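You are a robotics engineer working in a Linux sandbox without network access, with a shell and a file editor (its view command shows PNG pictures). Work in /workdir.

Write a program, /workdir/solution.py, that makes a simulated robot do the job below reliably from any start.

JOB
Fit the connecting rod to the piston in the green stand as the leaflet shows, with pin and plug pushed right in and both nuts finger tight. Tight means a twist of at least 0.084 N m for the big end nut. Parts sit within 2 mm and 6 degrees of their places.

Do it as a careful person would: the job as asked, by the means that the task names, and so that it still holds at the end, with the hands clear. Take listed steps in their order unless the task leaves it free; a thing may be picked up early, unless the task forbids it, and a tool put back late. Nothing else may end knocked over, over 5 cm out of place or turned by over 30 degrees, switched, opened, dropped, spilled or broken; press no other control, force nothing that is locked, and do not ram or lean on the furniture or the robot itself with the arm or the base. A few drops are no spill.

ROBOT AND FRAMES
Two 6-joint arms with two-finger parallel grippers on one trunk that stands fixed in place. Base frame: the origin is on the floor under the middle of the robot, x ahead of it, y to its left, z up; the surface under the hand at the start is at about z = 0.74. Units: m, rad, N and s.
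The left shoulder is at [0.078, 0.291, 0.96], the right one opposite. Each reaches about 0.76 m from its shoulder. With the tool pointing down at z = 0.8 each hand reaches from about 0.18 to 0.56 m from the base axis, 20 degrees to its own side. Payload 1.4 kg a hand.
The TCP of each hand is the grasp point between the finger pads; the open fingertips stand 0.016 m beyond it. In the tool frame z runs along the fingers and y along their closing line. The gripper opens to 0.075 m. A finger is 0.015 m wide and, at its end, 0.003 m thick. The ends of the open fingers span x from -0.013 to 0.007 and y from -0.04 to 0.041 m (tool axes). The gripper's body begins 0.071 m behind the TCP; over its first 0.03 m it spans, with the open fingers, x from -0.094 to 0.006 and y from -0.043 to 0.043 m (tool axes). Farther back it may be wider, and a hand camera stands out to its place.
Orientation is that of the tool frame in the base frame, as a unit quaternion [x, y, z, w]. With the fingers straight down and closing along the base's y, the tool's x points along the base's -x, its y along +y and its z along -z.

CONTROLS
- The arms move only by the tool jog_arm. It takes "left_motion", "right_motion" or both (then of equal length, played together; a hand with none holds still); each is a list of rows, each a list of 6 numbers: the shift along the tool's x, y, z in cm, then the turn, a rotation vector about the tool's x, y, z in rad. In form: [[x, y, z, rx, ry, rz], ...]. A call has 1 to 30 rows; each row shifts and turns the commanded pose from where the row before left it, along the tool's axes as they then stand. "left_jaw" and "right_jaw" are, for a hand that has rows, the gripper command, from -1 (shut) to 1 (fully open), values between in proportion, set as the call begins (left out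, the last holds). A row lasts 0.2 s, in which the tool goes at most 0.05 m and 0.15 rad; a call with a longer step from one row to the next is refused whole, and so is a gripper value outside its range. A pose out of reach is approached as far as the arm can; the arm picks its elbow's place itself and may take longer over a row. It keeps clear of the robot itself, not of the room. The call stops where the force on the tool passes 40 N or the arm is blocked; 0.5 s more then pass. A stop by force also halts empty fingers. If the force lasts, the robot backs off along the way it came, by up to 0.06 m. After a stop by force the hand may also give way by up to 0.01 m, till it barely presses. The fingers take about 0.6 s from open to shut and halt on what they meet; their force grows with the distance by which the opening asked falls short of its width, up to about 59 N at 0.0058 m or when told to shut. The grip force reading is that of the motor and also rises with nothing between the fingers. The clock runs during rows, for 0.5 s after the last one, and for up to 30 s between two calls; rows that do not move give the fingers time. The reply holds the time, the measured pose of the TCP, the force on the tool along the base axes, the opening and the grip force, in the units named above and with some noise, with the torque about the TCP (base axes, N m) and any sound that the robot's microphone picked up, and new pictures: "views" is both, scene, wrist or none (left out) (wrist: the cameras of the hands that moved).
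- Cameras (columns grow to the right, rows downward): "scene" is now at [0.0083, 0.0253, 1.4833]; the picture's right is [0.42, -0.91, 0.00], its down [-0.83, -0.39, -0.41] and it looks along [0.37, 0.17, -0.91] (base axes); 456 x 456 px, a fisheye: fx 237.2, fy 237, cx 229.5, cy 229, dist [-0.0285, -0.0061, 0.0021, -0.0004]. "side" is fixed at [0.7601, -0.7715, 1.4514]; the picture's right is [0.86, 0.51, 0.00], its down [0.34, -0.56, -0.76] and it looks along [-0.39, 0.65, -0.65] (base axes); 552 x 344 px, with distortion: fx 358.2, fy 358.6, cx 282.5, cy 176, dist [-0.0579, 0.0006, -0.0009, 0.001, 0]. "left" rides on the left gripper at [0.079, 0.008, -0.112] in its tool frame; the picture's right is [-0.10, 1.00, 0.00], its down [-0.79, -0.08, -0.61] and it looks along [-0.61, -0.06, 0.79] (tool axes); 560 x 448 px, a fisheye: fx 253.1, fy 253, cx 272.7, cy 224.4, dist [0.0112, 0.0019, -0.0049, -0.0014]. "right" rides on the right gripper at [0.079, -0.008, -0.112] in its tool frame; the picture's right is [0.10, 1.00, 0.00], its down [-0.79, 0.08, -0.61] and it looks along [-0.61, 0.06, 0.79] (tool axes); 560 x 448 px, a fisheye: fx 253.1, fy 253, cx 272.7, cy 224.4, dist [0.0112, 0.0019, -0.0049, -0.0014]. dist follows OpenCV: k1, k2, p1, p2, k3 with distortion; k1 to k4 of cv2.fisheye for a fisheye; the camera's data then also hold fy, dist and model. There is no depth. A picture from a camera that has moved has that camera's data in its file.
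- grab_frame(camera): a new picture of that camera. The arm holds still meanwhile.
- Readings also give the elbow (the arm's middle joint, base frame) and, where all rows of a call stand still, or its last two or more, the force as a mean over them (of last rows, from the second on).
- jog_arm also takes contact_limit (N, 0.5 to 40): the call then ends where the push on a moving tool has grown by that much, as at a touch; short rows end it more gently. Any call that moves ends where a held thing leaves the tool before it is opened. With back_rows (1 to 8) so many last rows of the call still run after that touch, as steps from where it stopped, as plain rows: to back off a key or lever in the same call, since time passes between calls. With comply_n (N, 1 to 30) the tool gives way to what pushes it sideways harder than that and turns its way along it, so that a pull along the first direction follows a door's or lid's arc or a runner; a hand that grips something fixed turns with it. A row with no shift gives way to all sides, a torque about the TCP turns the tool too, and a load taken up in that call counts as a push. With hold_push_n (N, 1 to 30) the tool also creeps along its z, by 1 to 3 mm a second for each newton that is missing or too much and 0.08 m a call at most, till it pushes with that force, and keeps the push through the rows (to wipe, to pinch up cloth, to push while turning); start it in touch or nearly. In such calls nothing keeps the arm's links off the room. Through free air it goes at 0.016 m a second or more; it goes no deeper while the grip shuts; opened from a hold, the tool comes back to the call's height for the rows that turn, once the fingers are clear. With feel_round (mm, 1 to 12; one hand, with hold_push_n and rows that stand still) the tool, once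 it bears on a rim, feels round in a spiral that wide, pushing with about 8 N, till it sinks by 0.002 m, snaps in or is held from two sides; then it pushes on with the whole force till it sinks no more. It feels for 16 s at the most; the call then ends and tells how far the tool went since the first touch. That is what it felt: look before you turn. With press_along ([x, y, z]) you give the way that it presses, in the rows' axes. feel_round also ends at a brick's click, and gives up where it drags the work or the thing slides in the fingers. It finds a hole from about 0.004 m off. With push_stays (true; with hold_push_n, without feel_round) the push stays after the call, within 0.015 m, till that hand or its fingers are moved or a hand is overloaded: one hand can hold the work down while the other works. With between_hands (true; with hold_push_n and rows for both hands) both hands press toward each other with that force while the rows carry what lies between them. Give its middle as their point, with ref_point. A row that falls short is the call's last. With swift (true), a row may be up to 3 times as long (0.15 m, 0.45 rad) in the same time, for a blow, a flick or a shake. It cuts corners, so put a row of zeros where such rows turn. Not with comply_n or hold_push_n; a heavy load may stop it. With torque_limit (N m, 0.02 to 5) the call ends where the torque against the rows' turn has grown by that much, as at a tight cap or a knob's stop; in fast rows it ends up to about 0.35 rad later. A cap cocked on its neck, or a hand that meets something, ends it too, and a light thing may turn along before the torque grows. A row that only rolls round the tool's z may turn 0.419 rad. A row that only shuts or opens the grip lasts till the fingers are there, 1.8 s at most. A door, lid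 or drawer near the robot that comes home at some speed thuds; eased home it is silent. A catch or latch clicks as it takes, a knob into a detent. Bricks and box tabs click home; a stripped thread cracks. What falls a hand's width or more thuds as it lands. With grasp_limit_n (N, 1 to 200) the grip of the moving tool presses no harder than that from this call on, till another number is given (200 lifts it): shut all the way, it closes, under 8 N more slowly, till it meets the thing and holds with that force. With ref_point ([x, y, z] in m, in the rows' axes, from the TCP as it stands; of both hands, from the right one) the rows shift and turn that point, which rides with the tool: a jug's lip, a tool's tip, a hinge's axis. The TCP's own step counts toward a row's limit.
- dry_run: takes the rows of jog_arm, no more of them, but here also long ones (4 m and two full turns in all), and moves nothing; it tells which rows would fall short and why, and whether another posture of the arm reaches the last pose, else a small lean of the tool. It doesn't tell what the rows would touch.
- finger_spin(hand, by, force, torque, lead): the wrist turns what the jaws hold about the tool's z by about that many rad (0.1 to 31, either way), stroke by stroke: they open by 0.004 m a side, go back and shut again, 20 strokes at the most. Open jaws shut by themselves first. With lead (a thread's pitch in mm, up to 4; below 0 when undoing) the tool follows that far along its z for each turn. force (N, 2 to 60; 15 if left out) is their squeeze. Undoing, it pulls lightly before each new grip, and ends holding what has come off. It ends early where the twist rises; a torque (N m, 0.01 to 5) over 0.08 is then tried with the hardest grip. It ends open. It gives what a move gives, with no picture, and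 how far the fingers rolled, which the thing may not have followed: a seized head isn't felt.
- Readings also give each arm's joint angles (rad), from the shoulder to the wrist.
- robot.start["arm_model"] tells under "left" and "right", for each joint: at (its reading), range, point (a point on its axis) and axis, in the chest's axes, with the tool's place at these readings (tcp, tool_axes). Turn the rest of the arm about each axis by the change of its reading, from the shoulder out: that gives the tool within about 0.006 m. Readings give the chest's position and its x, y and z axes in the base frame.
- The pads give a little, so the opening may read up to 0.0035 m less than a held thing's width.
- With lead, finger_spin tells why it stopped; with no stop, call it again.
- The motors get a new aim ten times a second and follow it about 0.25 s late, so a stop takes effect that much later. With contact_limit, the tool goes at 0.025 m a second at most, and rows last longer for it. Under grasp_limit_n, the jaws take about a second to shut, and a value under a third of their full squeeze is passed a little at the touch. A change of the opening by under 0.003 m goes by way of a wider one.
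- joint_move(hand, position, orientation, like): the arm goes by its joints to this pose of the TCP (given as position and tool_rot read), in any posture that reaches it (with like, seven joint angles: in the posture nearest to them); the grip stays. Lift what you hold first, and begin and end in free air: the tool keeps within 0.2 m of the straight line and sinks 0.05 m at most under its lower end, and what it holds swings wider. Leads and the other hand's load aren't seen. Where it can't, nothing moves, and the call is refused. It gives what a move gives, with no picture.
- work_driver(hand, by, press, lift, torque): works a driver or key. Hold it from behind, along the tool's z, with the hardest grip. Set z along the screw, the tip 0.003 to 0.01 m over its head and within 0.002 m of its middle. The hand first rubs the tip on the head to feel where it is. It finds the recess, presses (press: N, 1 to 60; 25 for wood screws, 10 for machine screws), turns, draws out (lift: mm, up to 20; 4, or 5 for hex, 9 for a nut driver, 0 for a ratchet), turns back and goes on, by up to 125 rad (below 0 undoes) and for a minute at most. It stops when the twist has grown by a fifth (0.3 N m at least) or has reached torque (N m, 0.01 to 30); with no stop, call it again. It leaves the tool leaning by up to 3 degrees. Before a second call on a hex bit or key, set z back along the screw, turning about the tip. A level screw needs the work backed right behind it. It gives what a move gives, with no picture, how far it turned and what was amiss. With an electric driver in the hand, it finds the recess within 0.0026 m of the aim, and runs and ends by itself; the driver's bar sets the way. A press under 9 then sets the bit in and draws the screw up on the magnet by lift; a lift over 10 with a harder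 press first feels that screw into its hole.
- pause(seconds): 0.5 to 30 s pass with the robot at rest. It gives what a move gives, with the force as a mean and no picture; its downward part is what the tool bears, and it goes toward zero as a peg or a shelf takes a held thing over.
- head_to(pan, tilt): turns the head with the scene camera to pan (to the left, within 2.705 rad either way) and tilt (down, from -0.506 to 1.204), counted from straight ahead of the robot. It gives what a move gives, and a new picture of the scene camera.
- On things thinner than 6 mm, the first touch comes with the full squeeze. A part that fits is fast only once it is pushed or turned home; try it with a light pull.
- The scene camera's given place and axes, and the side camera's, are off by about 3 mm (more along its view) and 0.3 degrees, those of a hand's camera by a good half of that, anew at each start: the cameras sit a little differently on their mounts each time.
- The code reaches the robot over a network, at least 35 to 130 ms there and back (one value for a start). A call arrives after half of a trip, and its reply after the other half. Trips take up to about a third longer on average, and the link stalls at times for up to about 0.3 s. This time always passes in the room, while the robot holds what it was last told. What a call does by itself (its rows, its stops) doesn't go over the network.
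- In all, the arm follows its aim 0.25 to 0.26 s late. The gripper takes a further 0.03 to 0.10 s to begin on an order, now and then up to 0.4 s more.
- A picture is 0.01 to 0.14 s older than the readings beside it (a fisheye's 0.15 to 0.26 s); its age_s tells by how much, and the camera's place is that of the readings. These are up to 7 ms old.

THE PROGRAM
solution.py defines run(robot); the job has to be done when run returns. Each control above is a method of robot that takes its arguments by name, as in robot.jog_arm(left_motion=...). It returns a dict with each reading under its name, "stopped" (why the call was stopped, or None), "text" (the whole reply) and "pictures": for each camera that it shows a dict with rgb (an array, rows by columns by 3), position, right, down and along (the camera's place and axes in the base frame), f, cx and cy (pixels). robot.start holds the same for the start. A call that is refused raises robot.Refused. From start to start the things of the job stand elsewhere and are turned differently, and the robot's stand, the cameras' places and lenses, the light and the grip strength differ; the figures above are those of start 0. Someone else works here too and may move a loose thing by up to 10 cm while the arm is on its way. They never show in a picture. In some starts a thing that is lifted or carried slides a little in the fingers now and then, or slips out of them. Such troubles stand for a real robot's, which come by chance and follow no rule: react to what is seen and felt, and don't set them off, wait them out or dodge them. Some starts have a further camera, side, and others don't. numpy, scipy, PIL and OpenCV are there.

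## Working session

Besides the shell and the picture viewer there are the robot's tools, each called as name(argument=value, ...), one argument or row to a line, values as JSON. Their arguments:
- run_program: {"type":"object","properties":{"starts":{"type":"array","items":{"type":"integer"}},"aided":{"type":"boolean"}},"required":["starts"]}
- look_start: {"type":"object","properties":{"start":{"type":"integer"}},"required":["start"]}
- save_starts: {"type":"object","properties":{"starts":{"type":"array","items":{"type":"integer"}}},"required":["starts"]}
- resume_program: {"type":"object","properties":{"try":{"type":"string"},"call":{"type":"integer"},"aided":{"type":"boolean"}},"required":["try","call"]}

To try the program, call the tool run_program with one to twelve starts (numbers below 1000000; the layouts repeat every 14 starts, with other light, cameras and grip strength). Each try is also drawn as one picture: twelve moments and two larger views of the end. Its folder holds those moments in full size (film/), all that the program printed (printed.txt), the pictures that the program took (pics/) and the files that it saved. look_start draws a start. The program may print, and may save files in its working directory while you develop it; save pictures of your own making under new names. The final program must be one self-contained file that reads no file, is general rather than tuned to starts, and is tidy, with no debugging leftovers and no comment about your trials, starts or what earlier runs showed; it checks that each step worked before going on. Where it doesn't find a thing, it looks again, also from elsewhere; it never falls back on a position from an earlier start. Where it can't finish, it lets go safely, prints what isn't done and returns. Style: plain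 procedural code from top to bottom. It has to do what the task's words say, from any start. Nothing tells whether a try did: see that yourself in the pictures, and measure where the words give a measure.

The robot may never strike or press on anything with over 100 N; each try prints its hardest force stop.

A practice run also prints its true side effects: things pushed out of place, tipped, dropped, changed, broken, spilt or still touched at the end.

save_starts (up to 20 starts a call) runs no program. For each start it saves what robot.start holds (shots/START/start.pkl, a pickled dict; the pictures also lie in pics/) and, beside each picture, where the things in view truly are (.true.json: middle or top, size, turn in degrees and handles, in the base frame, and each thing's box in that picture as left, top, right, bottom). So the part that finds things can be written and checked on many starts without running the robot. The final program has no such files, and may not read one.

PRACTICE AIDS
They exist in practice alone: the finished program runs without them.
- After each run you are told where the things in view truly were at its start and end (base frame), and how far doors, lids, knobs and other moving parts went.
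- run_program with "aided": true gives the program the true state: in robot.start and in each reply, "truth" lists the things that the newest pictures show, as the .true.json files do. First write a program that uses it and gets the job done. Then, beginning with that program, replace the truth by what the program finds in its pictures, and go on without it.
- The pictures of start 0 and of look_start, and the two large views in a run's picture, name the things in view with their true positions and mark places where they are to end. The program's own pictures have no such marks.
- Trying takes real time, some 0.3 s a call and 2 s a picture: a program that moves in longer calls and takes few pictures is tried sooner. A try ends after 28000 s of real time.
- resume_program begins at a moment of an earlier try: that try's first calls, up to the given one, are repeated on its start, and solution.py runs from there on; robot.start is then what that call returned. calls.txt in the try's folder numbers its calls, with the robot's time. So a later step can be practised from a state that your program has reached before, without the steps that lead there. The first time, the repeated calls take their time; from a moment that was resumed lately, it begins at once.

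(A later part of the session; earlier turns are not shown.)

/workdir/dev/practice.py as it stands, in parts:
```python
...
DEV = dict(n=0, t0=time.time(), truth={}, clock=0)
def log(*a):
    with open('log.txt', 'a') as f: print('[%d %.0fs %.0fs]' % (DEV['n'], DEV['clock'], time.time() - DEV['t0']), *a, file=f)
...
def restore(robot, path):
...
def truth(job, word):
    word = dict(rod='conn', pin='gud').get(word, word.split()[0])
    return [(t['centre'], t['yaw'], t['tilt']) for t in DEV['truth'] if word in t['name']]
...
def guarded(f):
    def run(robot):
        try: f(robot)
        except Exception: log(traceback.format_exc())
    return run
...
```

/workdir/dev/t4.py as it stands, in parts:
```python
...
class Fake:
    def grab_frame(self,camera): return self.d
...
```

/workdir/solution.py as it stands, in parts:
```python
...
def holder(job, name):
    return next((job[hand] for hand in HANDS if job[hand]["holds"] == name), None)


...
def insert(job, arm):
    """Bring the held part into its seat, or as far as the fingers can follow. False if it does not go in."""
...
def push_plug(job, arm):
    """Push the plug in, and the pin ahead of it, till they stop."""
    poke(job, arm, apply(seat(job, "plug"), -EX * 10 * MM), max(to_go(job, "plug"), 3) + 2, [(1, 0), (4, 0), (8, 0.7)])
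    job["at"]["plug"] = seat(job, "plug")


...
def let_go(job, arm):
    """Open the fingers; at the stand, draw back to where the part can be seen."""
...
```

```bash
cd /workdir; cat src/80_pick.py; cat dev/practice.py dev/x5.py dev/build.sh dev/ov.sh
```

```text
# ---------------------------------------------------------------- picking things up

SEAT = {"rod": shift(z=BORE_Z), "pin": shift(z=BORE_Z), "plug": shift(-19.3, 0, BORE_Z), "shell": shift(z=JOINT_Z),
        "cap": shift(z=JOINT_Z), "nut 1": shift(0, STUD_Y, CAP_TOP), "nut 2": shift(0, -STUD_Y, CAP_TOP)}
STANDOFF = dict(rod=shift(-40, 0, 47), pin=shift(-66), plug=shift(-42), shell=shift(z=72), cap=shift(z=60),
                nut=shift(z=34))

# How each thing is held for fitting: the fingertips' place in its frame, the width between them, the leans allowed.
FITTING_GRASP = dict(rod=((2.2, 0, 48), 17, (70, 66, 73)), pin=((-11, 0, -1.5), 15.8, (45, 48, 42)),
                     plug=((-11.5, 0, -1.9), 16.3, (45, 42, 48)), shell=((-9.8, 0, -4), 40, (46, 50, 42, 38)),
                     cap=((3, 0, 8.5), 66, (45, 50, 40, 35)), nut=((4.5, 0, 8), 13, (48, 51, 44, 40, 35)))

# Where each thing can be pinched just to move it: a point in its frame, the closing line, the width, and a cost.
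PINCHES = dict(rod=[((0, 0, 62), EY, 18, 0), ((0, 0, 62), EX, 10, 0)] + [((0, y, 118.15), EZ, 55.7, 1) for y in (-27, 27)],
               cap=[((0, 0, 11), EY, 66, 0), ((0, 0, 15), EX, 25, 0)], pin=[((0, 0, 0), EX, 41, 0.3)] + [((0, 0, 0), rot(EX * a * DEG) @ EY, 16, 0) for a in range(0, 180, 30)],
               shell=[((-10, 0, -4), EY, 40, 0.3), ((10, 0, -4), EY, 40, 0.3), ((0, 0, -14), EX, 25, 0)],
               plug=[((-6.5, 0, 0), rot(EX * a * DEG) @ EY, 16, 0) for a in range(0, 180, 15)],
               nut=[((0, 0, 6.3), line, 14, 0) for line in [EZ] + [rot(EZ * a * DEG) @ EY for a in range(0, 180, 10)]])


def grasp_pose(tip, lean):
    """A tool pose that heads along x, from the fingertips' place (mm) and the lean (degrees)."""
    R = tool_axes(0, lean * DEG)
    return pose(R, np.array(tip) * MM - R @ TIP)


def likenesses(name):
    """The turns after which a thing is the same as before, or becomes so when it is gripped."""
    if kind(name) == "nut":
        return [turn(EZ * yaw * DEG) for yaw in range(0, 360, 15) if yaw % 60 != 30]
    return [shift()] if name == "plug" else [shift(), HALF_TURN]


def seat(job, name, arm=None):
    """Where a part belongs, going by the part that carries it. A nut faces the arm that brings it."""
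    carrier = "stand" if name == "rod" else "piston" if name in ("pin", "plug") else "rod"
    T = job["at"][carrier] @ inv(SEAT.get(carrier, shift())) @ SEAT[name]
    arm = arm or holder(job, name)
    if kind(name) == "nut" and arm:
        return T @ turn(EZ * (bearing(T[:3, 3], arm["base"]) - bearing(T[:3, 0])))
    return T


def fitting_grasps(job, name):
    """The grasps in which a thing can be fitted. 'tool' is the tool's pose in the frame of a likeness of it."""
    tip, width, leans = FITTING_GRASP[kind(name)]
    grasps = []
    for arm, (rank, lean) in itertools.product(ready_arms(job), enumerate(leans)):
        G = grasp_pose(tip, lean)
        q, spare = joints_for(arm, seat(job, name, arm) @ np.array([STANDOFF[kind(name)] @ G, G]))
        if spare.min() > 0.08 and clearance(job, arm, q, BODY_BALLS, [name]).min() > 0.003:
            cost = 0.15 * rank + 0.1 / spare.min()
            grasps += [dict(arm=arm, like=S, tool=G, width=width, cost=cost + 0.3 * abs(np.sin(3 * bearing(S[:3, 0]))))
                       for S in likenesses(name)]
    return grasps


def pinch_grasps(job, name, leans, tilts):
    """Grasps that are good enough to move a resting thing, for pairs of a lean and a tilt to the side."""
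    T, grasps = job["at"][name], []
    floor = lowest(name, T) + 3.5 * MM
    for (point, closing, width, cost), back in itertools.product(PINCHES[kind(name)], (-1, 1)):
        centre, slope = apply(T, np.array(point) * MM), T[2, :3] @ closing
        if abs(slope) < 0.35 and centre[2] > middle(name, T)[2] - 8 * MM:
            tilt = tilts * 14 / width - back * slope
            R = rot(EZ * (bearing(T[:3, :3] @ closing) + back * np.pi / 2)) @ rot(EX * tilt[:, None]) @ tool_axes(0, leans[:, None])
            tips = centre + 3 * MM * R[..., 2]
            bottom = tips[:, 2] - np.abs(R[:, 2]) @ [6.5, opening(width) / 2, 1.5] * MM
            tools = inv(T) @ pose(R, tips + np.maximum(floor - bottom, 0)[:, None] * EZ - R @ TIP)
            grasps += [dict(arm=arm, like=shift(), tool=G, width=width, cost=cost + more, end=T)
                       for arm in ready_arms(job) for G, more in zip(tools, 0.3 * np.abs(leans) + 6 * tilts ** 2)]
    return grasps


def tips_needed(name, T):
    """By how many quarter turns a resting thing has to be tipped before it can be taken for fitting."""
    up = T[2, :3]
    return round(dict(rod=1 - abs(up[0]), pin=abs(up[0]), plug=abs(up[0]), nut=1 - abs(up[2])).get(kind(name), 1 - up[2]))


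def tipping_grasps(job, name):
    """Grasps in which a thing can be swung about the closing line, so that it falls on a better side when let go."""
    T, grasps = job["at"][name], []
    for lean in np.array([48, 40, -30, -38]) * DEG:
        for plan in pinch_grasps(job, name, np.array([lean]), np.zeros(1)):
            tool = T @ plan["tool"]
            end = turn(tool[:3, 1] * np.sign(lean) * 78 * DEG, apply(tool, TIP)) @ T
            if tips_needed(name, end) < tips_needed(name, T):
                grasps.append(dict(plan, end=end))
    return grasps


def opening(width):
    return min(width + 16, 75)


def strain(job, name, arm, width, tools):
    """How awkward it is for an arm to grasp a thing at these tool poses and lift it; infinite where it cannot."""
    q, spare = joints_for(arm, np.array([tools, shift(z=25) @ tools]))
    cost, reached = np.full(len(tools), np.inf), spare.min(0) > 0.05
    q, spare = q[:, reached], spare.min(0)[reached]
    support = ["bench", "block"] if lowest(name, job["at"][name]) > BENCH + 0.005 else ["bench"]
    room = np.minimum(clearance(job, arm, q, BODY_BALLS, [name]) - 0.002,
                      clearance(job, arm, q, finger_balls(opening(width)), [name] + support)).min(0)
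    cost[reached] = 0.1 * norm(q[0, :, 4:]) ** 2 + 0.08 / spare + np.where(room > -0.001, 0.005 / (room + 0.003), np.inf)
    return cost + sum(0.7 * (np.abs((tools - T) * [1, 1, 1, 30]).max((1, 2)) < 0.15) for T in job["tried"])


def ranked(job, name, grasps):
    """Those of the grasps that can be made on the thing where it lies, the easiest first."""
    found = []
    for hand, width in sorted({(plan["arm"]["hand"], plan["width"]) for plan in grasps}):
        group = [plan for plan in grasps if plan["arm"] is job[hand] and plan["width"] == width]
        tools = job["at"][name] @ np.array([plan["like"] @ plan["tool"] for plan in group])
        found += [dict(plan, cost=plan["cost"] + more)
                  for plan, more in zip(group, strain(job, name, job[hand], width, tools)) if more < np.inf]
    return sorted(found, key=lambda plan: plan["cost"])


def handier_place(job, name, grasps, wanted):
    """One of the grasps, with a 'goal' for the tool that sets the thing down where a wanted grasp can be made."""
    T, random, n = job["at"][name], job["random"], 1200
    centre, balls = middle(name, T) * [1, 1, 0], box_balls(name)
    spots = apply(job["at"]["stand"], random.uniform([-0.28, -0.33, 0], [-0.05, 0.33, 0], (n, 3))) * [1, 1, 0]
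    yaws = random.uniform(-np.pi, np.pi, n)
    moves = pose(rot(EZ * yaws[:, None]), spots) @ pose(p=-centre)
    room = box_room(job, (moves @ T @ pose(p=balls[:, None, :3]))[..., :3, 3].swapaxes(0, 1), balls[:, 3], [name])
    free = (room > 0.025) & (spots[:, 0] > 0.3)
    moves, cost = moves[free], (norm(spots - centre) + 0.1 * np.abs(yaws))[free] + 0.01 / room[free]
    wanted = sorted(wanted, key=lambda plan: plan["cost"])[:14]
    if wanted:
        cost += 2 * np.min([plan["cost"] + strain(job, name, plan["arm"], plan["width"], moves @ T @ plan["like"] @ plan["tool"])
                            for plan in wanted], axis=0)
    choices = []
    for plan in grasps:
        if len(choices) < 12 and all(plan["arm"] is not other["arm"] or norm(between(plan["tool"], other["tool"])) > 0.35
                                     for other in choices):
            tool = plan["end"] @ plan["tool"]
            fingers = apply(tool, finger_balls(opening(plan["width"]))[:, :3])
            bottom = min(lowest(name, plan["end"]), fingers[:, 2].min() - 4 * MM)
            goals = moves @ pose(p=(BENCH + MM - bottom) * EZ) @ tool
            total = plan["cost"] + cost + strain(job, name, plan["arm"], plan["width"], goals)
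            choices.append(dict(plan, goal=goals[total.argmin()], cost=total.min()))
    return min((plan for plan in choices if plan["cost"] < np.inf), key=lambda plan: plan["cost"], default=None)


def plan_grasp(job, name):
    """A grasp for fitting a thing, or else one with a goal on the bench that brings such a grasp nearer."""
    tipped = tips_needed(name, job["at"][name])
    wanted = tipping_grasps(job, name) if tipped else fitting_grasps(job, name)
    direct = ranked(job, name, wanted)
    plan = None
    if not direct or direct[0]["cost"] > 2:
        n = 2400 // len(PINCHES[kind(name)])
        leans, tilts = job["random"].triangular(-20, 48, 56, n) * DEG, job["random"].triangular(-28, 0, 28, n) * DEG
        shifting = ranked(job, name, pinch_grasps(job, name, leans, tilts))
        if shifting and wanted and (not direct or direct[0]["cost"] > shifting[0]["cost"] + 1):
            plan = handier_place(job, name, shifting, wanted)
    if direct and not plan:
        plan = handier_place(job, name, direct, []) if tipped else direct[0]
    if not plan:
        raise Unfinished("no hand can take the %s from where it lies to its place" % name)
    log('plan', name, plan['arm']['hand'] + ' %.1f' % plan['cost'], plan.get('goal', [None])[0], direct and direct[0]['cost'])
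    return plan


def grasp(job, name, plan):
    """Take a thing and lift it a little. False if it is no longer there or does not sit well in the fingers."""
    arm, G, width, exact = use(job, plan["arm"]), plan["tool"], plan["width"], "goal" not in plan
    job["at"][name] = job["at"][name] @ plan["like"]
    T = job["at"][name] @ G
    job["tried"].append(T)
    overs = pose(p=np.outer([0.05, 0.03, 0, -0.02], T[:3, 2] * [1, 1, 0]) + np.outer([0.095, 0.085, 0.08, 0.07], EZ)) @ T
    for over in overs[strain(job, name, arm, width, overs) < np.inf][:exact and name not in ("rod", "cap")]:
        travel(job, arm, over, gap=opening(width))
        sight(job, look(job, arm), name)
    travel(job, arm, shift(z=25) @ job["at"][name] @ G, gap=opening(width), exact=True)
    if not sight(job, look(job, arm), name, 0.35 if name in job["fallen"] else 0.5):
        return False
    T = job["at"][name] @ G
    follow(job, arm, line(shift(z=25) @ T, T, 4))
    for back in range(4):
        aim = (TIP, apply(T @ shift(z=-back), TIP), T[:3, 2], *((0.8, 1.3) if exact and name != "rod" else (1.5, 1.5)))
        trim(job, arm, *aim)
        relax(job, arm)
        trim(job, arm, *aim)
        send(job, arm, [], gap=0, rest=5, grasp_limit_n=45 if name == "rod" else 30)
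        log('  shut', arm['gap'], (apply(inv(T) @ tool_at(arm), TIP) - TIP) * 1e3)
        if not racked(job, name) or arm["gap"] < width + 0.5 or back == 3:
            break
        set_gap(job, arm, opening(width))  # the fingers have met the rails that the part lies on
    missed = apply(inv(T) @ tool_at(arm), TIP) - TIP
    if not (width - 5 if exact else 7) < arm["gap"] < width + 3:
        set_gap(job, arm, opening(width))
        return rise(job, arm)
    arm.update(holds=name, grip=pose(p=-missed * [1, 0, 1]) @ inv(G), taken=tool_at(arm))
    follow(job, arm, line(tool_at(arm), shift(z=30) @ T, 5), wait=2)
    log('grasp', name, arm['hand'], arm['gap'], between(inv(G), arm['grip']) * 1e3)
    return not exact or sight_held(job, look(job, arm), [1.5, 1, 1.5], [2, 4, 2]) or put_down(job, arm, T)


def rise(job, arm):
    follow(job, arm, line(tool_at(arm), shift(z=30) @ tool_at(arm), 8))


def release(job, arm):
    """Take the strain off the arm and open the fingers. The plug is let go under the push, or it would slide out."""
    name = arm["holds"]
    gap = arm["gap"] + (7 if name == "shell" else 14)  # beside the shell, the stand's guides leave little room
    T, arm["holds"] = where(job, name), None
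    believe(job, name, T, spread(2, 3))
    if name == "plug" and T[2, 3] > BENCH + 0.04:
        send(job, arm, [], gap=21, rest=4)
    relax(job, arm)
    set_gap(job, arm, gap)


def put_down(job, arm, T):
    """Lower the tool to this pose, let go and rise again."""
    follow(job, arm, line(tool_at(arm), T, 4))
    lower(job, arm, TIP, np.clip((tool_at(arm) - T)[2, 3] / MM + 1, 0, 8))
    release(job, arm)
    rise(job, arm)


def pick(job, name):
    """Take a thing with a grasp in which it can be fitted, after moving or tipping it if need be."""
    for _ in range(7):
        locate(job, name)
        plan = plan_grasp(job, name)
        if grasp(job, name, plan):
            if "goal" not in plan:
                return plan["arm"]
            travel(job, plan["arm"], shift(z=25) @ plan["goal"])
            put_down(job, plan["arm"], plan["goal"])
    raise Unfinished("the %s could not be picked up" % name)


import pickle, time, os, copy
np.set_printoptions(precision=1, suppress=True, linewidth=200)
DEV = dict(n=0, t0=time.time(), truth={}, clock=0)
def log(*a):
    with open('log.txt', 'a') as f: print('[%d %.0fs %.0fs]' % (DEV['n'], DEV['clock'], time.time() - DEV['t0']), *a, file=f)
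def state(job): return copy.deepcopy({k: v for k, v in job.items() if k != 'robot'})
class Spy:
    def __init__(s, robot): s.r = robot; s.start = robot.start; s.Refused = robot.Refused
    def __getattr__(s, name):
        def call(**kw):
            if time.time() - DEV['t0'] > DEV.get('limit', 4800): raise RuntimeError('dev time limit')
            r = getattr(s.r, name)(**kw); DEV['n'] += 1
            if 'clock' in r: DEV['clock'] = r['clock']; DEV['last'] = r
            if 'clock' in r and 'job' in DEV: trace(DEV['job'], name, kw, r)
            if r.get('truth'): DEV['truth'] = r['truth']
            if r.get('pictures') and 'job' in DEV:
                pickle.dump(dict(pictures=r['pictures'], truth=r.get('truth'), job=state(DEV['job'])), open('p%04d.pkl' % DEV['n'], 'wb'))
            extra = [l for l in r['text'].split('\n') if not l.startswith(('left_', 'right_', 'clock', 'chest', 'head pan', 'left joints allow', 'right joints allow', 'stops so far')) and l] if name != 'grab_frame' and name != 'head_to' else []
            if r['stopped'] or extra: log('NOTE', name, r['stopped'], ' | '.join(extra)[:300])
            return r
        return call
_make_job = make_job
def make_job(robot):
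    DEV['job'] = _make_job(Spy(robot)); return DEV['job']
def checkpoint(job, name):
    pickle.dump(dict(state(job), n=DEV['n']), open('ck_%d.pkl' % DEV['n'], 'wb')); log('CHECKPOINT', name)
_search = search
def search(view, solid, guess, cov, masks):
    r = _search(view, solid, guess, cov, masks)
    log('  fit', [k for k in MESH if MESH[k] is solid], '%.2f' % r[2], between(guess, r[0]) * 1e3)
    return r
_trim = trim
def trim(job, arm, point, target, *a, **k):
    n = DEV['n']; r = _trim(job, arm, point, target, *a, **k); log('  trim', r, DEV['n'] - n, (apply(tool_at(arm), point) - target) * 1e3); return r
def restore(robot, path):
    job = make_job(robot) if 'arm_model' in robot.start and len(robot.start.get('pictures', ())) > 2 else dict(robot=Spy(robot))
    job.update(pickle.load(open('/workdir/runs/' + path, 'rb'))); DEV['job'] = job; DEV['n'] = job.pop('n', 0)
    for h in HANDS: job[h].setdefault('friction', np.zeros((2, 6)))
    job.setdefault('fallen', [])
    if 'tried' not in job: job.update(tried=[], bringer={}); job['furniture'].append((shift(z=960), ((-200, -450, -185), (178, 450, -95))))
    for h, s in (('left', [-1, 1, 1, 1, -1, -1]), ('right', [1] * 6)):
        if 'sense' not in job[h]: job[h].update(sense=np.array(s), zeros=[np.array([0, 0, -.24, .24, -s[4] * np.pi / 2, 0])] * 5)
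    return job
def lag(arm): return 'lag %s' % (arm['lag'] * 1e3)


def truth(job, word):
    word = dict(rod='conn', pin='gud').get(word, word.split()[0])
    return [(t['centre'], t['yaw'], t['tilt']) for t in DEV['truth'] if word in t['name']]
def force(arm):
    r = DEV['last']; return np.array(r.get(arm['hand'] + '_mean force', r[arm['hand'] + '_ft_force']))
import traceback
def guarded(f):
    def run(robot):
        try: f(robot)
        except Exception: log(traceback.format_exc())
    return run
def trace(job, name, kw, r):
    h = DEV['hand'] = next((k.split('_')[0] for k in kw if k.endswith('_motion')), DEV.get('hand', 'left'))
    if 'stand' not in job.get('at', ()): return
    arm = job[h]; m = motor_angles(dict(arm, zeros=list(arm['zeros'])), r); e = ideal_joints(arm, arm['command'])[0] - m; q = m - windup(arm, m, e)[0]; T = inv(job['at']['stand']) @ tool_at(arm, q)
    f = lambda v, p='%.0f': ' '.join(p % x for x in v)
    with open('trace.txt', 'a') as o:
        print(DEV['n'], name[0] + str(len(kw.get(h + '_motion', ''))), h[0], 'tip', f(apply(T, TIP) * 1e3, '%.1f'), '| dq', f((q - arm['q']) * 1e3), '| e', f(e * 1e3),
              '| g %.1f %.0f' % (r[h + '_finger_gap'] * 1e3, r[h + '_finger_force']), '| F', f(r.get(h + '_mean force', r[h + '_ft_force'])), file=o)
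run = guarded(run)
#!/bin/bash
cd /workdir; cat src/*.py "$@" > solution.py; python3 -c "import ast;ast.parse(open('solution.py').read())" && wc -l solution.py
#!/bin/bash
for d in "$@"; do echo -n "${d#*start}: "; sed -n '/CHECKPOINT cal/,$p' $d/log.txt | grep "enter\|CHECKPOINT.*done\|SLIP\| grasp \| plan " | awk '{ if ($4=="enter") printf "e"; else if ($4=="plan") printf "p"; else if ($4=="grasp") printf "g"; else if ($4=="SLIPPED") printf "!"; else printf " %s%s(%s) ", $5,$6, substr($1,2)} END {print ""}' | sed 's/done//g; s/pg/G/g'; done
```

```bash
cd /workdir; cat dev/lg.sh dev/tr.py; dev/lg.sh 041_start131 176 215 2>/dev/null | cut -c1-200 | head -90; sed -n '186,212p' runs/041_start131/trace.txt
```

```text
#!/bin/bash
# lg.sh DIR FROM TO : compact log
sed -n "/$2/,/$3/p" /workdir/runs/$1/log.txt | grep -v "fit \[\|mount\|trim True\|  back\|survey\|recognise\|CHECKPOINT [a-z 12]*in$\|^  \|^$" | cut -d' ' -f1,4- | sed -E 's/lag \[.*//; s/([0-9]\.[0-9])[0-9]+/\1/g; s/  +/ /g; s/ 0\. 0\. 0\. \]/]/' | cut -c1-${W:-120} | awk '{printf "%s%s", $0, (/ work | shut | stroke / ? " ;" : "\n")}' | sed -E 's/\[[0-9]* (work|stroke)//g'
import pickle,glob,sys
d,word,a,b=sys.argv[1],sys.argv[2].split(','),int(sys.argv[3]),int(sys.argv[4]); last=None
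for f in sorted(glob.glob(f'runs/{d}/p[01]*.pkl')):
    n=int(f[-8:-4])
    if a<=n<=b:
        P=pickle.load(open(f,'rb')); v=[(t['centre'],t['yaw'],t['tilt']) for t in P['truth'] or [] if any(w in t['name'] for w in word)]
        if v!=last and v: print(n,v); last=v
[178 near [-22.9 -1. 0.2] [-0.4 0.3 -0. ] 
[187 enter 0 0 [-16.3 0.1 0.4]
 0.5 0 [1.7 2.5 4.1] ;[192 enter 0 0 [-9.4 0.2 1.2]
 0.5 0 [0.2 1.4 1.3] ; 1 0 [-1.7 0.8 0.8] ; 1 0 [-1.7 0.8 0.8] ; 3 0 [-1.7 0.7 1.1] ; 3 0.7 [-1.5 0.4 1.2] ; 1 0 [1.4 3.4 5.1] ;[213 in_work plug True [2. 0.1 0.4] [ 0. 0.4 -0.3] [([0.3, 0.0, 0.7], -1
[213 copper 0.0
s left 60 56 0.7
s left 60 62 0.9
s left 60 68 0.8
s right 120 68 0.1
s right 60 50 0.5
s right 60 56 0.7
s right 60 62 0.9
s right 60 68 0.8
[412 in_work nut 1 True [-0. -0.2 8.2] [ 0.3 -0.6 -25.8] [([0.6, -0.0, 0.7], -97.0, 0), ([0.5, 0.0, 0.9], -117.0, 0)]
 [14.3] [-2.2 2.2 -5.1 14.3 14.7 10.6] ; [13.9] [-1.4 -0.2 -0.3 3.3 1.5 7. ] ; [12.4] [-1.6 0.2 -0.1 10. 2.3 4.6] ; [12.4] [-1.1 -0.5 0.2 8.9 3.4 1.2] ;[427 in_work nut 1 True [-0.1 -0.3 7.4] [-0.4 -0
 [12.4] [-1.2 1. 0.4 12.2 3.7 13.5] ; [12.4] [-0.9 0.5 -1.1 10. 5.4 3. ] ; [12.4] [-0.5 -0.5 -0.5 10.4 1.9 8.2] ; [12.4] [-1.3 0.6 -1.6 15.1 6. 9.6] ;[440 in_work nut 1 True [-0.1 0.1 6.6] [-0.4 -0.5 
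 [12.2] [-0.3 -0.2 0.5 9.9 2.4 3.3] ; [12.4] [-2. 2. -1.7 14.5 9.2 4.8] ; [12.2] [-0.4 -0.4 0.6 10.4 3.7 3.2] ; [12.2] [-1.3 0.4 -0.6 11.2 10.9 3.7] ;[453 in_work nut 1 True [-0.1 0. 5.5] [-0.1 -0.7 -
 [12.2] [-0.9 0.7 0.4 13.8 6.1 5.7] ; [12.4] [-1. 0.6 -1.1 14.5 7.9 3.4] ;[630 in_work nut 2 False [0. 0. 8.2] [-0. 0. 0.] [([0.8, 0.1, 0.7], -64.0, 90), ([0.5, 0.0, 0.9], -140.0, 0)]
 [6.9] [-2. 1.7 0. -3.7 6.6 6.2] ;[634 in_work nut 2 False [0. 0. 7.8] [ 0. -0. -0.] [([0.8, 0.1, 0.7], -64.0, 90), ([0.5, 0.0, 0.9], -139.0, 0)]
 [6.9] [ 0.7 -0.4 2.7 1.5 -7.5 3.2] ;[638 in_work nut 2 True [-0.4 0.2 6.9] [ 0.2 -0.2 5.1] [([0.8, 0.1, 0.7], -64.0, 90), ([0.5, 0.0, 0.9], -140.0, 0)]
 [7.2] [-0.1 -0.6 -3.5 -1.8 0.1 8.5] ;[644 in_work nut 2 True [0. 0. 7.3] [ 0.1 0.4 19.6] [([0.8, 0.1, 0.7], -64.0, 90), ([0.5, 0.0, 0.9], -140.0, 0)]
 [7.] [ 0.4 -1. -2.5 -19.3 -8. 2.2] ;[651 in_work nut 2 False [0. 0. 7.3] [-0. 0. -0.] [([0.8, 0.1, 0.7], -64.0, 90), ([0.5, 0.0, 0.9], -140.0, 0)]
[719 Traceback (most recent call last):
<run_path>.Unfinished: 2 was not found
s left 60 50 0.3
s left 60 56 0.5
s left 60 62 0.7
s left 60 68 0.8
s right 120 56 0.1
s right 120 62 0.3
s right 120 68 0.4
s right 60 50 0.8
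s right 60 56 0.9
s right 60 62 0.9
s right 60 68 0.8
[724 in_work nut 2 True [ 1.1 0.3 -1. ] [-0.1 1.1 -6.7] [([0.8, 0.1, 0.7], -64.0, 90), ([0.5, 0.0, 0.9], -140.0, 0)]
 [7.2] [ 0. 0.9 -1.4 -4.4 -5.7 2.1] ;[729 in_work nut 2 True [-0.3 0. 1.4] [ -0.3 0.2 -31.2] [([0.8, 0.1, 0.7], -64.0, 90), ([0.5, 0.0, 0.9], -140.0, 0)]
 [7.2] [ 0.8 0.5 -2.7 -1.7 -0.1 3.9] ;[734 in_work nut 2 False [0. 0. 1.4] [ 0. 0. -0.] [([0.8, 0.1, 0.7], -64.0, 90), ([0.5, 0.0, 0.9], -140.0, 0)]
[767 Traceback (most recent call last):
<run_path>.Unfinished: can take the nut 2 from where it lies to its place
[771 Traceback (most recent call last):
<run_path>.Unfinished: can take the nut 2 from where it lies to its place
[775 Traceback (most recent call last):
<run_path>.Unfinished: can take the nut 2 from where it lies to its place
[779 Traceback (most recent call last):
<run_path>.Unfinished: can take the nut 2 from where it lies to its place
[779 Traceback (most recent call last):
<run_path>.Unfinished: 2 would not go home
251 j30 l tip -342.8 568.8 244.2 | dq 1683 -1022 697 -209 21 -26 | e 2 -4 -4 2 0 2 | g 74.8 0 | F -0 1 0
252 j30 r tip -118.9 -235.0 175.8 | dq 1087 451 -325 52 -260 -1052 | e 690 272 -187 26 -150 -643 | g 31.9 0 | F -3 -0 -1
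253 j20 r tip -255.6 71.2 107.4 | dq 762 302 -202 36 -159 -660 | e 1 -4 7 -7 3 2 | g 31.9 0 | F -1 -2 -1
255 j9 r tip -236.4 60.9 34.8 | dq -35 109 98 -191 32 -44 | e -1 -4 0 -0 -6 -1 | g 31.9 0 | F -0 -0 -1
256 j0 r tip -235.9 61.0 34.9 | dq -1 -0 -0 -1 -0 -0 | e -1 -4 0 1 -6 -1 | g 31.9 0 | F -1 0 -1
258 j10 r tip -236.2 61.7 9.4 | dq 1 48 18 -64 -0 -5 | e -0 -7 3 -2 -0 3 | g 31.9 0 | F 0 0 -1
259 j2 r tip -240.0 57.8 7.0 | dq -0 6 1 15 -4 -0 | e 0 20 -4 4 -13 0 | g 31.9 0 | F -1 -2 1
260 j2 r tip -235.9 60.2 10.5 | dq -1 -8 -2 -8 7 0 | e 0 -30 -1 -14 10 0 | g 31.9 0 | F 1 1 -1
261 j2 r tip -236.0 62.1 10.7 | dq 0 -1 2 -7 -6 0 | e -0 27 -4 6 -13 -0 | g 31.9 0 | F -1 -1 2
262 j2 r tip -236.0 61.4 9.3 | dq -1 3 -0 -0 -0 0 | e 1 26 -2 13 0 -0 | g 31.9 0 | F -0 -0 0
263 j2 r tip -239.6 58.5 5.8 | dq 1 8 0 10 -0 -0 | e -0 20 -3 7 0 0 | g 31.9 0 | F -2 -2 -0
264 j2 r tip -237.5 60.3 7.5 | dq 0 -3 -2 -5 1 -0 | e -0 -35 -1 -12 -1 0 | g 31.9 0 | F 2 1 -1
265 j2 r tip -236.8 61.8 10.9 | dq 1 -8 -0 1 -0 0 | e -0 -29 -2 11 0 -0 | g 31.9 0 | F 1 2 -1
266 j2 r tip -239.0 60.8 8.6 | dq 3 5 1 3 -1 0 | e -1 22 -3 11 0 -0 | g 31.9 0 | F -1 -1 1
267 j2 r tip -238.0 59.4 8.5 | dq -2 0 0 2 -0 -0 | e 1 -2 -3 -1 0 0 | g 31.9 0 | F -1 -2 0
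268 j5 r tip -237.9 59.6 8.5 | dq -1 -0 -0 -0 1 0 | e 1 -2 -2 -1 -1 0 | g 14.5 28 | F -1 -1 0
269 j12 r tip -235.6 61.6 40.0 | dq 0 -56 -31 71 5 7 | e 0 -5 2 1 -2 -4 | g 14.5 29 | F 2 2 -0
271 j30 r tip -102.0 -2.0 53.9 | dq -116 -176 352 -799 741 1983 | e -7 37 38 -189 161 411 | g 14.5 28 | F 0 0 1
272 j11 r tip -72.9 3.1 45.7 | dq -7 41 42 -191 164 424 | e -2 -1 -3 -4 2 -3 | g 14.5 29 | F -0 -0 -0
273 j0 r tip -72.3 2.3 45.8 | dq -2 -0 -0 0 -0 -0 | e -1 -1 -3 -5 2 -3 | g 14.5 29 | F 0 0 -0
275 j8 r tip -51.7 1.8 46.0 | dq -31 46 -88 31 -24 -27 | e 0 -0 -3 -2 6 -1 | g 14.5 29 | F -0 -1 -2
277 j2 r tip -51.7 0.6 44.9 | dq -2 2 1 -1 5 1 | e 1 24 -3 1 17 -1 | g 14.5 29 | F -2 -1 1
278 j2 r tip -49.1 0.1 44.5 | dq -2 5 0 -14 12 -1 | e 1 25 -2 -18 16 1 | g 14.5 28 | F -1 -1 1
279 j2 r tip -47.8 0.1 41.4 | dq 1 10 -0 -14 11 1 | e -0 21 -2 -19 13 -1 | g 14.5 28 | F -1 -0 1
280 j2 r tip -47.4 1.0 41.5 | dq -0 1 -2 -1 -5 -1 | e 0 -35 -1 2 -11 1 | g 14.5 28 | F 1 1 -2
281 j2 r tip -45.9 0.4 44.7 | dq -3 -7 0 0 -1 0 | e 1 -30 -3 -0 18 -0 | g 14.5 28 | F 2 1 -2
282 j2 r tip -47.4 1.9 44.2 | dq 1 -0 0 2 -6 0 | e -0 -1 -3 19 -9 -0 | g 14.5 28 | F 1 1 -0
```

```bash
cd /workdir; awk '$1>=184 && $1<=212' runs/041_start131/trace.txt; echo; awk '$1>=196 && $1<=222' runs/041_start137/trace.txt; python3 dev/tr.py 041_start131 plug,gud 170 220
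```

```text
184 j2 r tip -47.3 -1.2 42.8 | dq -2 1 -2 15 4 0 | e 1 -3 -0 14 15 -0 | g 14.5 28 | F 0 2 -0
185 j2 r tip -47.2 -2.0 42.7 | dq -3 -0 -0 2 0 -0 | e 1 -1 -2 -28 -0 0 | g 14.5 27 | F -1 -0 1
186 j2 r tip -45.4 1.4 44.1 | dq -0 0 0 -16 -4 0 | e 0 -2 -3 -16 -9 -0 | g 14.5 28 | F 0 0 -0
187 j2 r tip -46.2 1.3 43.9 | dq 1 -0 -0 4 1 -0 | e -1 -1 -2 20 -1 0 | g 14.5 27 | F 0 0 -1
188 j5 r tip -41.5 2.6 47.4 | dq -3 2 -14 -1 -1 -1 | e -7 18 -18 -12 3 -7 | g 14.5 28 | F -3 -2 0
189 j2 r tip -44.8 -1.0 41.8 | dq -1 8 -1 17 4 1 | e 1 21 -2 10 16 -1 | g 14.5 28 | F -1 -1 1
190 j2 r tip -42.5 1.1 43.4 | dq 0 1 -1 -13 2 -0 | e -0 -2 -1 -17 -2 0 | g 14.5 28 | F 1 0 -1
191 j2 r tip -38.9 1.2 44.4 | dq 0 3 1 -21 13 -0 | e -0 24 -4 -18 16 0 | g 14.5 27 | F -1 -1 0
192 j2 r tip -39.0 1.3 44.3 | dq 0 0 -0 1 -1 0 | e -0 25 -2 -1 1 -0 | g 14.5 28 | F -1 -1 1
193 j5 r tip -35.8 1.6 44.3 | dq -3 8 -11 -1 2 -1 | e -7 19 -21 -14 0 -7 | g 14.5 28 | F -3 -2 0
194 j5 r tip -33.9 1.5 44.4 | dq -4 5 -11 5 -2 -9 | e -13 23 -28 -34 7 -6 | g 14.5 28 | F -5 -2 1
195 j4 r tip -33.8 1.5 44.4 | dq -0 2 -8 10 -0 -2 | e -12 14 -21 -42 12 -5 | g 14.5 28 | F -6 -2 1
196 j4 r tip -33.6 0.9 44.8 | dq -1 1 -5 8 -1 -1 | e -21 3 -32 -77 38 -5 | g 14.5 27 | F -7 -2 -0
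197 j14 r tip -33.6 1.0 44.8 | dq -0 1 -2 2 2 -0 | e -21 -1 -32 -73 36 -4 | g 14.5 28 | F -6 -2 0
198 j4 r tip -33.3 -1.3 45.2 | dq -0 -0 -0 4 10 -3 | e -21 -0 -32 -77 27 -1 | g 20.8 1 | F -7 -2 1
199 j2 r tip -34.0 -0.6 44.6 | dq 1 2 -3 5 -1 2 | e -0 -3 1 -5 1 -1 | g 20.6 0 | F -1 -0 -1
200 j6 r tip -33.9 -0.7 44.6 | dq 1 -0 0 -0 -1 -0 | e -0 -1 -3 0 1 0 | g 28.5 0 | F -1 -1 -0
201 j6 r tip -44.7 0.7 51.2 | dq 21 -42 58 -22 22 22 | e 0 1 4 1 -8 -2 | g 28.5 0 | F -0 0 0
202 j6 r tip -44.9 0.8 51.2 | dq 0 -0 0 0 -1 -0 | e -0 -1 -3 0 1 0 | g 0.0 38 | F -1 -1 -0
203 j6 r tip -44.0 1.6 46.8 | dq 3 -17 118 -204 -3 -60 | e 0 2 -0 -0 -2 3 | g 0.0 38 | F 1 -1 1
204 j2 r tip -43.9 0.8 38.2 | dq 2 22 0 -18 5 0 | e -1 19 -3 -17 17 -0 | g 0.0 38 | F -1 -1 2
205 j2 r tip -41.2 0.7 45.3 | dq -0 -12 -0 -1 7 -0 | e 0 -31 -2 1 12 0 | g 0.0 38 | F 1 2 0
206 j2 r tip -42.3 1.5 43.1 | dq 3 5 -0 -1 0 -0 | e -1 24 -2 1 -13 0 | g 0.0 38 | F -1 0 2
207 j2 r tip -43.2 1.6 41.5 | dq 3 3 0 0 -0 1 | e -1 24 -3 -0 -13 -0 | g 0.0 38 | F -2 -0 1
208 j2 r tip -39.0 -0.5 40.3 | dq -1 11 0 -26 17 -0 | e 1 23 -3 -21 15 0 | g 0.0 38 | F -1 -1 2
209 j2 r tip -34.6 0.6 42.0 | dq -11 -1 1 -20 -21 -2 | e -6 -1 -3 -18 -15 2 | g 0.0 37 | F 0 0 0
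210 j5 r tip -30.5 3.4 46.2 | dq -3 0 -11 -5 -4 1 | e -10 20 -22 -23 12 -8 | g 0.0 38 | F -5 -2 1
211 j9 r tip -64.5 6.4 55.9 | dq 55 -91 130 -26 43 48 | e -1 1 -0 -1 -4 -5 | g 0.0 38 | F 0 0 -1
212 j16 r tip -63.7 -17.9 95.2 | dq -269 -194 201 -151 -877 -806 | e -1 -1 2 -2 3 5 | g 75.0 0 | F 0 -0 0

196 j2 r tip -49.6 1.3 45.5 | dq 0 -7 -0 -7 -5 1 | e -0 -33 -2 -17 -9 -1 | g 14.5 29 | F 1 0 -0
197 j2 r tip -46.0 0.8 45.4 | dq -1 5 -0 -18 12 -0 | e 0 24 -2 -11 16 0 | g 14.5 29 | F -1 -1 -0
198 j2 r tip -46.9 0.0 44.7 | dq -0 0 0 4 -0 -1 | e 0 -2 -3 18 -12 1 | g 14.5 28 | F 1 0 -1
199 j5 r tip -41.3 1.1 47.6 | dq -7 5 -18 1 -6 -2 | e -4 21 -19 -3 9 -5 | g 14.5 29 | F -2 -2 1
200 j2 r tip -43.8 -0.0 45.2 | dq -1 1 1 10 -3 -1 | e 0 26 -4 17 -13 1 | g 14.5 29 | F -2 -1 2
201 j2 r tip -41.6 0.3 45.3 | dq 0 3 -0 -12 6 1 | e -0 26 -2 -14 13 -1 | g 14.5 28 | F -1 -1 1
202 j2 r tip -38.8 0.2 45.1 | dq -3 3 1 -15 0 -0 | e 1 27 -3 -13 19 0 | g 14.5 29 | F -0 -1 2
203 j5 r tip -37.6 -0.1 45.3 | dq -3 2 -4 0 1 1 | e -7 22 -27 -11 3 -8 | g 14.5 29 | F -3 -2 0
204 j4 r tip -37.7 0.6 45.1 | dq -1 1 -2 1 -1 -0 | e -12 11 -28 -41 27 -4 | g 14.5 29 | F -4 -2 -1
205 j14 r tip -36.7 -0.2 44.7 | dq -3 2 -1 -2 -1 -0 | e -11 6 -26 -39 26 -4 | g 14.5 29 | F -2 -0 -1
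206 j5 r tip -33.3 1.1 44.3 | dq -3 11 -18 2 -0 -3 | e -14 26 -32 -16 11 -8 | g 14.5 29 | F -5 -2 1
207 j4 r tip -33.2 1.0 44.0 | dq -2 1 -1 0 -0 -0 | e -11 6 -26 -28 15 -7 | g 14.5 29 | F -3 -1 -0
208 j4 r tip -33.1 0.8 43.8 | dq -2 1 -2 2 -1 -2 | e -21 -10 -35 -69 43 -3 | g 14.5 29 | F -5 -0 -0
209 j14 r tip -32.8 0.9 44.5 | dq -1 -1 -1 1 1 -1 | e -21 -13 -34 -67 41 -4 | g 14.5 28 | F -4 -0 -2
210 j4 r tip -32.5 -1.2 44.5 | dq -2 -0 -0 4 5 -3 | e -20 -13 -34 -71 36 -1 | g 21.6 1 | F -5 -0 -1
211 j2 r tip -33.6 -0.8 44.6 | dq 0 -2 2 2 0 -2 | e -0 0 -4 -2 -0 2 | g 21.4 0 | F 0 -0 1
212 j6 r tip -33.2 -1.3 44.6 | dq 0 0 -0 -0 -0 0 | e -0 -2 -2 0 0 -0 | g 28.6 0 | F -0 -0 0
213 j6 r tip -47.6 -0.4 48.9 | dq 20 -47 70 -20 13 18 | e -0 3 -2 -6 -0 -1 | g 28.6 0 | F 0 0 0
214 j6 r tip -47.5 -0.6 48.9 | dq -0 0 0 -0 0 -0 | e 0 -2 -2 0 -0 0 | g 0.0 41 | F -0 -0 0
215 j6 r tip -45.6 -1.6 40.5 | dq 15 3 104 -199 50 -54 | e 1 -5 -3 -8 1 2 | g 0.0 41 | F -0 -1 -0
216 j2 r tip -43.2 -1.7 38.3 | dq -0 11 -0 -21 10 0 | e 0 21 -2 -19 15 -0 | g 0.0 41 | F -1 -1 1
217 j2 r tip -42.4 1.2 42.0 | dq 3 -5 0 -7 -1 1 | e -1 -32 -3 -17 -15 -1 | g 0.0 41 | F 0 1 -2
218 j2 r tip -34.8 2.2 44.8 | dq -6 6 0 -42 -0 0 | e -10 28 -2 -14 0 -0 | g 0.0 40 | F -0 -1 2
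219 j2 r tip -35.6 1.3 40.7 | dq 4 11 0 -7 16 0 | e -2 25 -3 -15 11 -0 | g 0.0 41 | F -1 -1 1
220 j5 r tip -29.2 0.4 45.5 | dq -6 1 -15 0 3 0 | e -10 16 -20 -21 4 -8 | g 0.0 40 | F -3 -2 1
221 j9 r tip -63.8 2.5 53.3 | dq 52 -93 143 -34 38 48 | e -1 -1 -3 -1 -2 -7 | g 0.0 40 | F 0 -0 0
222 j15 r tip -75.3 -19.7 94.8 | dq -205 -233 308 -254 -804 -1057 | e 1 2 0 -5 5 -0 | g 74.8 0 | F 0 1 0
173 [([0.567, 0.0, 0.786], -91.0, 90), ([0.439, -0.129, 0.791], -87.0, 90)]
176 [([0.567, 0.0, 0.786], -91.0, 90), ([0.508, -0.001, 0.785], -91.0, 90)]
178 [([0.567, 0.0, 0.786], -91.0, 90), ([0.527, 0.0, 0.786], -91.0, 89)]
213 [([0.57, 0.0, 0.786], -93.0, 90), ([0.325, 0.064, 0.747], -142.0, 73)]
```

```bash
cd /workdir; cat dev/ent.py; python3 dev/ent.py plug runs/040_* runs/041_* | cut -c1-260
```

```text
import re,sys,glob
name=sys.argv[1]
for d in sys.argv[2:]:
    on=False; hand=''
    for l in open(d+'/log.txt'):
        if ' grasp '+name in l: hand=l.split(' grasp '+name)[1].split()[1 if name=='nut' else 0]
        if re.search('CHECKPOINT '+name+r'( \d)?$',l): on=True; print(); print(d.split('start')[1],hand[:1],end=' ')
        elif 'strokes' in l or 'CHECKPOINT' in l or 'plan' in l: on=False
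        elif on and (' enter ' in l or ' work ' in l):
            v=[float(x) for x in l.split('[')[-1].strip(']\n').split()]
            if ' enter ' in l: a,b=map(float,l.split(' enter ')[1].split()[:2]); print('| E(%.1f %.1f %.0f)'%tuple(v),end=''); k=0
            else:
                k+=1
                if k<3: print(' (%.1f %.1f %.0f)'%(v[0]+a,v[1]+b,v[2]),end='')

112 r | E(-15.9 0.4 -0) (0.0 2.7 3)| E(-9.8 -0.2 1) (1.6 0.0 1) (-0.9 -0.4 0)
113 r | E(-17.1 0.3 0) (2.0 1.0 4)| E(-9.4 1.0 0) (0.1 1.8 1) (-2.2 2.0 0)
114 r | E(-21.8 -0.2 -0) (0.3 0.5 1)| E(-11.0 0.3 -0) (1.7 0.1 1) (-1.9 1.5 1)
115 r | E(-17.2 -0.8 -0) (3.1 1.4 4)| E(-9.2 0.1 -1) (0.9 -1.0 2) (-1.1 -1.6 1)
116 l | E(-16.9 0.6 -1) (2.6 1.9 1)| E(-9.8 -0.1 0) (-2.9 -0.1 1) (-2.3 -0.6 0)| E(-10.1 -0.9 2) (-0.1 -0.2 0) (0.0 0.0 0)| E(-16.7 -0.8 -4) (-12.3 -0.8 -2) (-12.2 -0.4 -2)| E(-9.9 2.9 -1) (-2.9 2.7 -1) (-3.0 2.5 -1)| E(-10.3 -1.3 -0) (-3.0 -1.1 0) (-2.4 -0.8 
118 r | E(-16.6 0.6 -0) (-0.2 2.7 3)| E(-9.7 -0.4 0) (-0.4 0.5 1) (-0.2 0.3 1)
119 l | E(-18.0 1.1 1) (1.0 -2.3 2)| E(-9.1 0.3 0) (0.3 -1.2 1) (-1.8 -2.4 1)
121 l | E(-17.5 0.3 0) (3.0 -1.3 4)| E(-10.0 0.3 0) (0.0 -0.1 1) (-0.9 0.0 0)
122 r | E(-17.9 -0.7 -1) (1.1 2.8 3)| E(-8.7 -0.6 -1) (-0.7 1.0 1) (-0.3 1.1 1)
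123 r | E(-17.1 0.4 0) (1.8 3.1 5)| E(-9.4 0.4 0) (0.7 2.5 2) (-1.3 1.6 1)
124 r | E(-16.2 0.5 -0) (0.0 0.9 1)| E(-9.3 -0.3 0) (-1.2 0.6 2) (1.6 -0.8 2)
125 l | E(-17.5 0.1 0) (2.2 0.9 3)| E(-8.5 -0.7 -0) (-2.0 -1.7 1) (-1.1 -0.8 0)
126 r | E(-17.0 -0.5 1) (1.1 2.7 2)| E(-9.7 -0.2 -0) (-0.3 0.7 1) (-1.3 -0.8 0)
127 r | E(-17.4 0.4 0) (2.8 1.8 4)| E(-9.5 -0.4 -1) (0.7 -0.2 1) (-1.1 0.3 1)
129 r | E(-16.4 0.2 -0) (2.8 -1.9 2)| E(-9.4 0.1 1) (0.5 -1.1 1) (-0.7 -0.4 1)
130 l | E(-17.1 0.9 -0) (1.9 2.2 1)| E(-10.5 0.4 0) (1.3 0.4 1) (-0.7 0.8 1)
131 r | E(-16.3 0.1 0) (1.7 2.5 4)| E(-9.4 0.2 1) (0.2 1.4 1) (-1.7 0.8 1)
131 r | E(-17.1 0.8 1) (2.1 1.1 4)| E(-9.3 0.3 1) (-1.1 1.6 1) (-0.9 1.1 1)
132 r | E(-17.9 -0.8 -1) (3.3 -0.5 3)| E(-10.1 -0.9 0) (-1.5 0.9 3) (-1.5 1.0 2)| E(-10.2 -0.6 2) (0.4 0.2 1) (0.8 0.0 1)
132 r | E(-16.3 -0.9 -0) (1.7 2.4 4)| E(-9.9 0.6 0) (-1.1 1.8 1) (-0.7 1.7 1)
133 l | E(-16.8 0.2 -1) (1.4 -1.5 5)| E(-9.4 0.7 0) (0.8 -0.1 2) (-1.3 -0.3 1)
134 l | E(-16.8 -0.6 1) (-0.9 -2.1 2) (-1.0 -2.2 2)| E(-8.2 -0.6 1) (-0.2 -1.1 2) (-1.6 -1.3 0)
135 l | E(-17.1 0.2 1) (2.0 -2.8 3)| E(-9.2 0.0 0) (-0.2 -1.0 1) (-1.3 0.2 0)
136 r | E(-16.4 0.1 1) (0.9 2.5 2)| E(-9.4 -0.8 1) (-1.0 -0.2 1) (2.1 -2.2 2)
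137 r | E(-16.8 -0.4 -0) (2.6 1.0 3)| E(-9.1 0.3 1) (-1.0 0.1 1) (-0.8 0.4 1)
137 l | E(-18.2 -0.3 -0) (2.1 0.4 3)| E(-9.2 -0.2 -0) (-1.4 -1.2 1) (-1.2 -1.0 1)
137 l | E(-17.5 -0.0 -0) (0.6 1.0 1)| E(-8.8 1.0 -0) (0.6 -0.3 0) (-3.6 -0.4 -0)
139 l | E(-18.0 0.2 0) (3.0 0.0 3)| E(-8.9 0.3 0) (0.1 -1.0 2) (-1.2 0.4 1)
```

```bash
cd /workdir; ls runs/041_start131 | grep -v "^p0\|^ck_"; sed -n '195,204p' runs/041_start131/calls.txt | cut -c1-420; grep -n "CHECKPOINT" runs/041_start131/log.txt | head -12; grep "^\[\(19[0-9]\|20[0-9]\|21[0-3]\) " runs/041_start131/log.txt | cut -c1-250; cat dev/x11.py
```

```text
calls.txt
film
film.png
log.txt
pics
printed.txt
solution.py
trace.txt
195 364.6 s jog_arm
196 366.0 s jog_arm
197 369.4 s jog_arm
198 370.8 s jog_arm
199 371.8 s jog_arm
200 373.6 s jog_arm
201 375.4 s jog_arm
202 377.1 s jog_arm
203 378.9 s jog_arm
204 379.9 s jog_arm
27:[51 107s 178s] CHECKPOINT cal
45:[83 189s 267s] CHECKPOINT rod
63:[101 220s 309s] CHECKPOINT rodin
64:[101 220s 309s] CHECKPOINT roddone
84:[124 264s 362s] CHECKPOINT pin
109:[160 313s 421s] CHECKPOINT pindone
121:[173 338s 448s] CHECKPOINT plug
217:[270 557s 681s] CHECKPOINT plug
252:[310 623s 767s] CHECKPOINT plugin
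253:[310 623s 767s] CHECKPOINT plugdone
264:[327 654s 799s] CHECKPOINT shell
278:[345 680s 836s] CHECKPOINT shellin
[190 358s 473s]   trim True 2 [ 0.9  0.1 -0. ]
[190 358s 473s]   trim True 0 [-1.1  0.1 -0. ]
[192 360s 475s]   trim True 2 [-0.2  0.3  1.2]
[192 360s 475s] enter 0 0 [-9.4  0.2  1.2]
[193 362s 477s]   work 0.5 0 [0.2 1.4 1.3]
[194 363s 480s]   work 1 0 [-1.7  0.8  0.8]
[195 365s 482s]   work 1 0 [-1.7  0.8  0.8]
[196 366s 484s]   work 3 0 [-1.7  0.7  1.1]
[197 369s 490s]   work 3 0.7 [-1.5  0.4  1.2]
[207 383s 502s]   trim True 4 [-0.1  0.4  0.3]
[208 384s 503s]   trim True 1 [-0.9 -0.6 -0.9]
[209 385s 504s]   trim True 1 [-0.2  0.   0.9]
[210 386s 505s]   work 1 0 [1.4 3.4 5.1]
[213 393s 513s]   fit ['stand'] 0.79 [-0.1  1.4  0.2  1.  -0.4  2.2]
[213 393s 513s]   fit ['piston'] 0.57 [ 0.1 -0.1  0.1 -0.1 -0.2 -0.6]
[213 393s 513s]   fit ['piston'] 0.60 [ 0.4  0.1  0.  -0.7 -0.7 -1.1]
[213 393s 513s]   fit ['plug'] 0.89 [ 2.2  0.2  0.5  0.1  6.4 -6.1]
[213 393s 513s] in_work plug True [2.  0.1 0.4] [ 0.   0.4 -0.3] [([0.325, 0.064, 0.747], -142.0, 73)]
[213 393s 513s]   copper 0.096426725
_refit = refit_plug
def refit_plug(job):
    if 'nut 2' in job['fitted']:
        log('RECHECK'); log('RECHECK', tighten(job, 'nut 1'))
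    _refit(job)
run = guarded(run)
```

```bash
cd /workdir; grep -n "CHECKPOINT plug" runs/041_start137/log.txt | head -2; cat > dev/x12.py <<'E'
_send = send
def send(job, arm, *a, **k):
    r = _send(job, arm, *a, **k)
    if DEV.get('watch'):
        job['robot'].grab_frame(camera=arm['hand']); log('WATCH', truth(job, 'plug'), truth(job, 'pin'))
    return r
def run(robot):
    job = restore(robot, '041_start131/ck_173.pkl')
    arm = holder(job, 'plug')
    log(insert(job, arm))
    DEV['watch'] = 1
    job['robot'].grab_frame(camera=arm['hand']); log('WATCH', truth(job, 'plug'), truth(job, 'pin'))
    let_go(job, arm)
    push_plug(job, arm)
run = guarded(run)
E
cat old/src_041/*.py dev/practice.py dev/x12.py > solution.py
```

```text
120:[186 343s 440s] CHECKPOINT plug
195:[264 488s 610s] CHECKPOINT plug
```

resume_program(
  try="041_start131",
  call=173,
  aided=true,
)

```text
start 131: the program ran to its end; ended at 397 s after 54 calls; force stops 0; side effects: none; picture: runs/042_start131/film.png
truly, at the start (base frame, m): connecting rod middle [0.53, 0.142, 0.749], turned -72.0 degrees; gudgeon pin middle [0.436, -0.085, 0.758], turned -87.0 degrees; pin plug middle [0.44, -0.13, 0.758], turned -87.0 degrees; bearing shell middle [0.423, -0.322, 0.75], turned -19.0 degrees; rod cap middle [0.59, 0.316, 0.752], turned -42.0 degrees; big end nut middle [0.644, -0.079, 0.746], turned -97.0 degrees; big end nut middle [0.493, -0.285, 0.746], turned -155.0 degrees; pin block middle [0.439, -0.134, 0.747], turned -87.0 degrees; engine piston middle [0.57, 0.0, 0.781], turned -90.0 degrees
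truly, at the end (base frame, m): connecting rod middle [0.57, 0.0, 0.852], turned 89.0 degrees; gudgeon pin middle [0.57, 0.0, 0.786], turned -93.0 degrees; pin plug middle [0.427, 0.04, 0.747], turned 149.0 degrees; bearing shell middle [0.423, -0.322, 0.75], turned -19.0 degrees; rod cap middle [0.59, 0.316, 0.752], turned -42.0 degrees; big end nut middle [0.644, -0.079, 0.746], turned -97.0 degrees; big end nut middle [0.493, -0.285, 0.746], turned -155.0 degrees; engine piston middle [0.57, 0.0, 0.781], turned -94.0 degrees; pin block middle [0.439, -0.134, 0.747], turned -87.0 degrees; leaflet middle [0.743, -0.349, 0.873], turned -102.0 degrees
```

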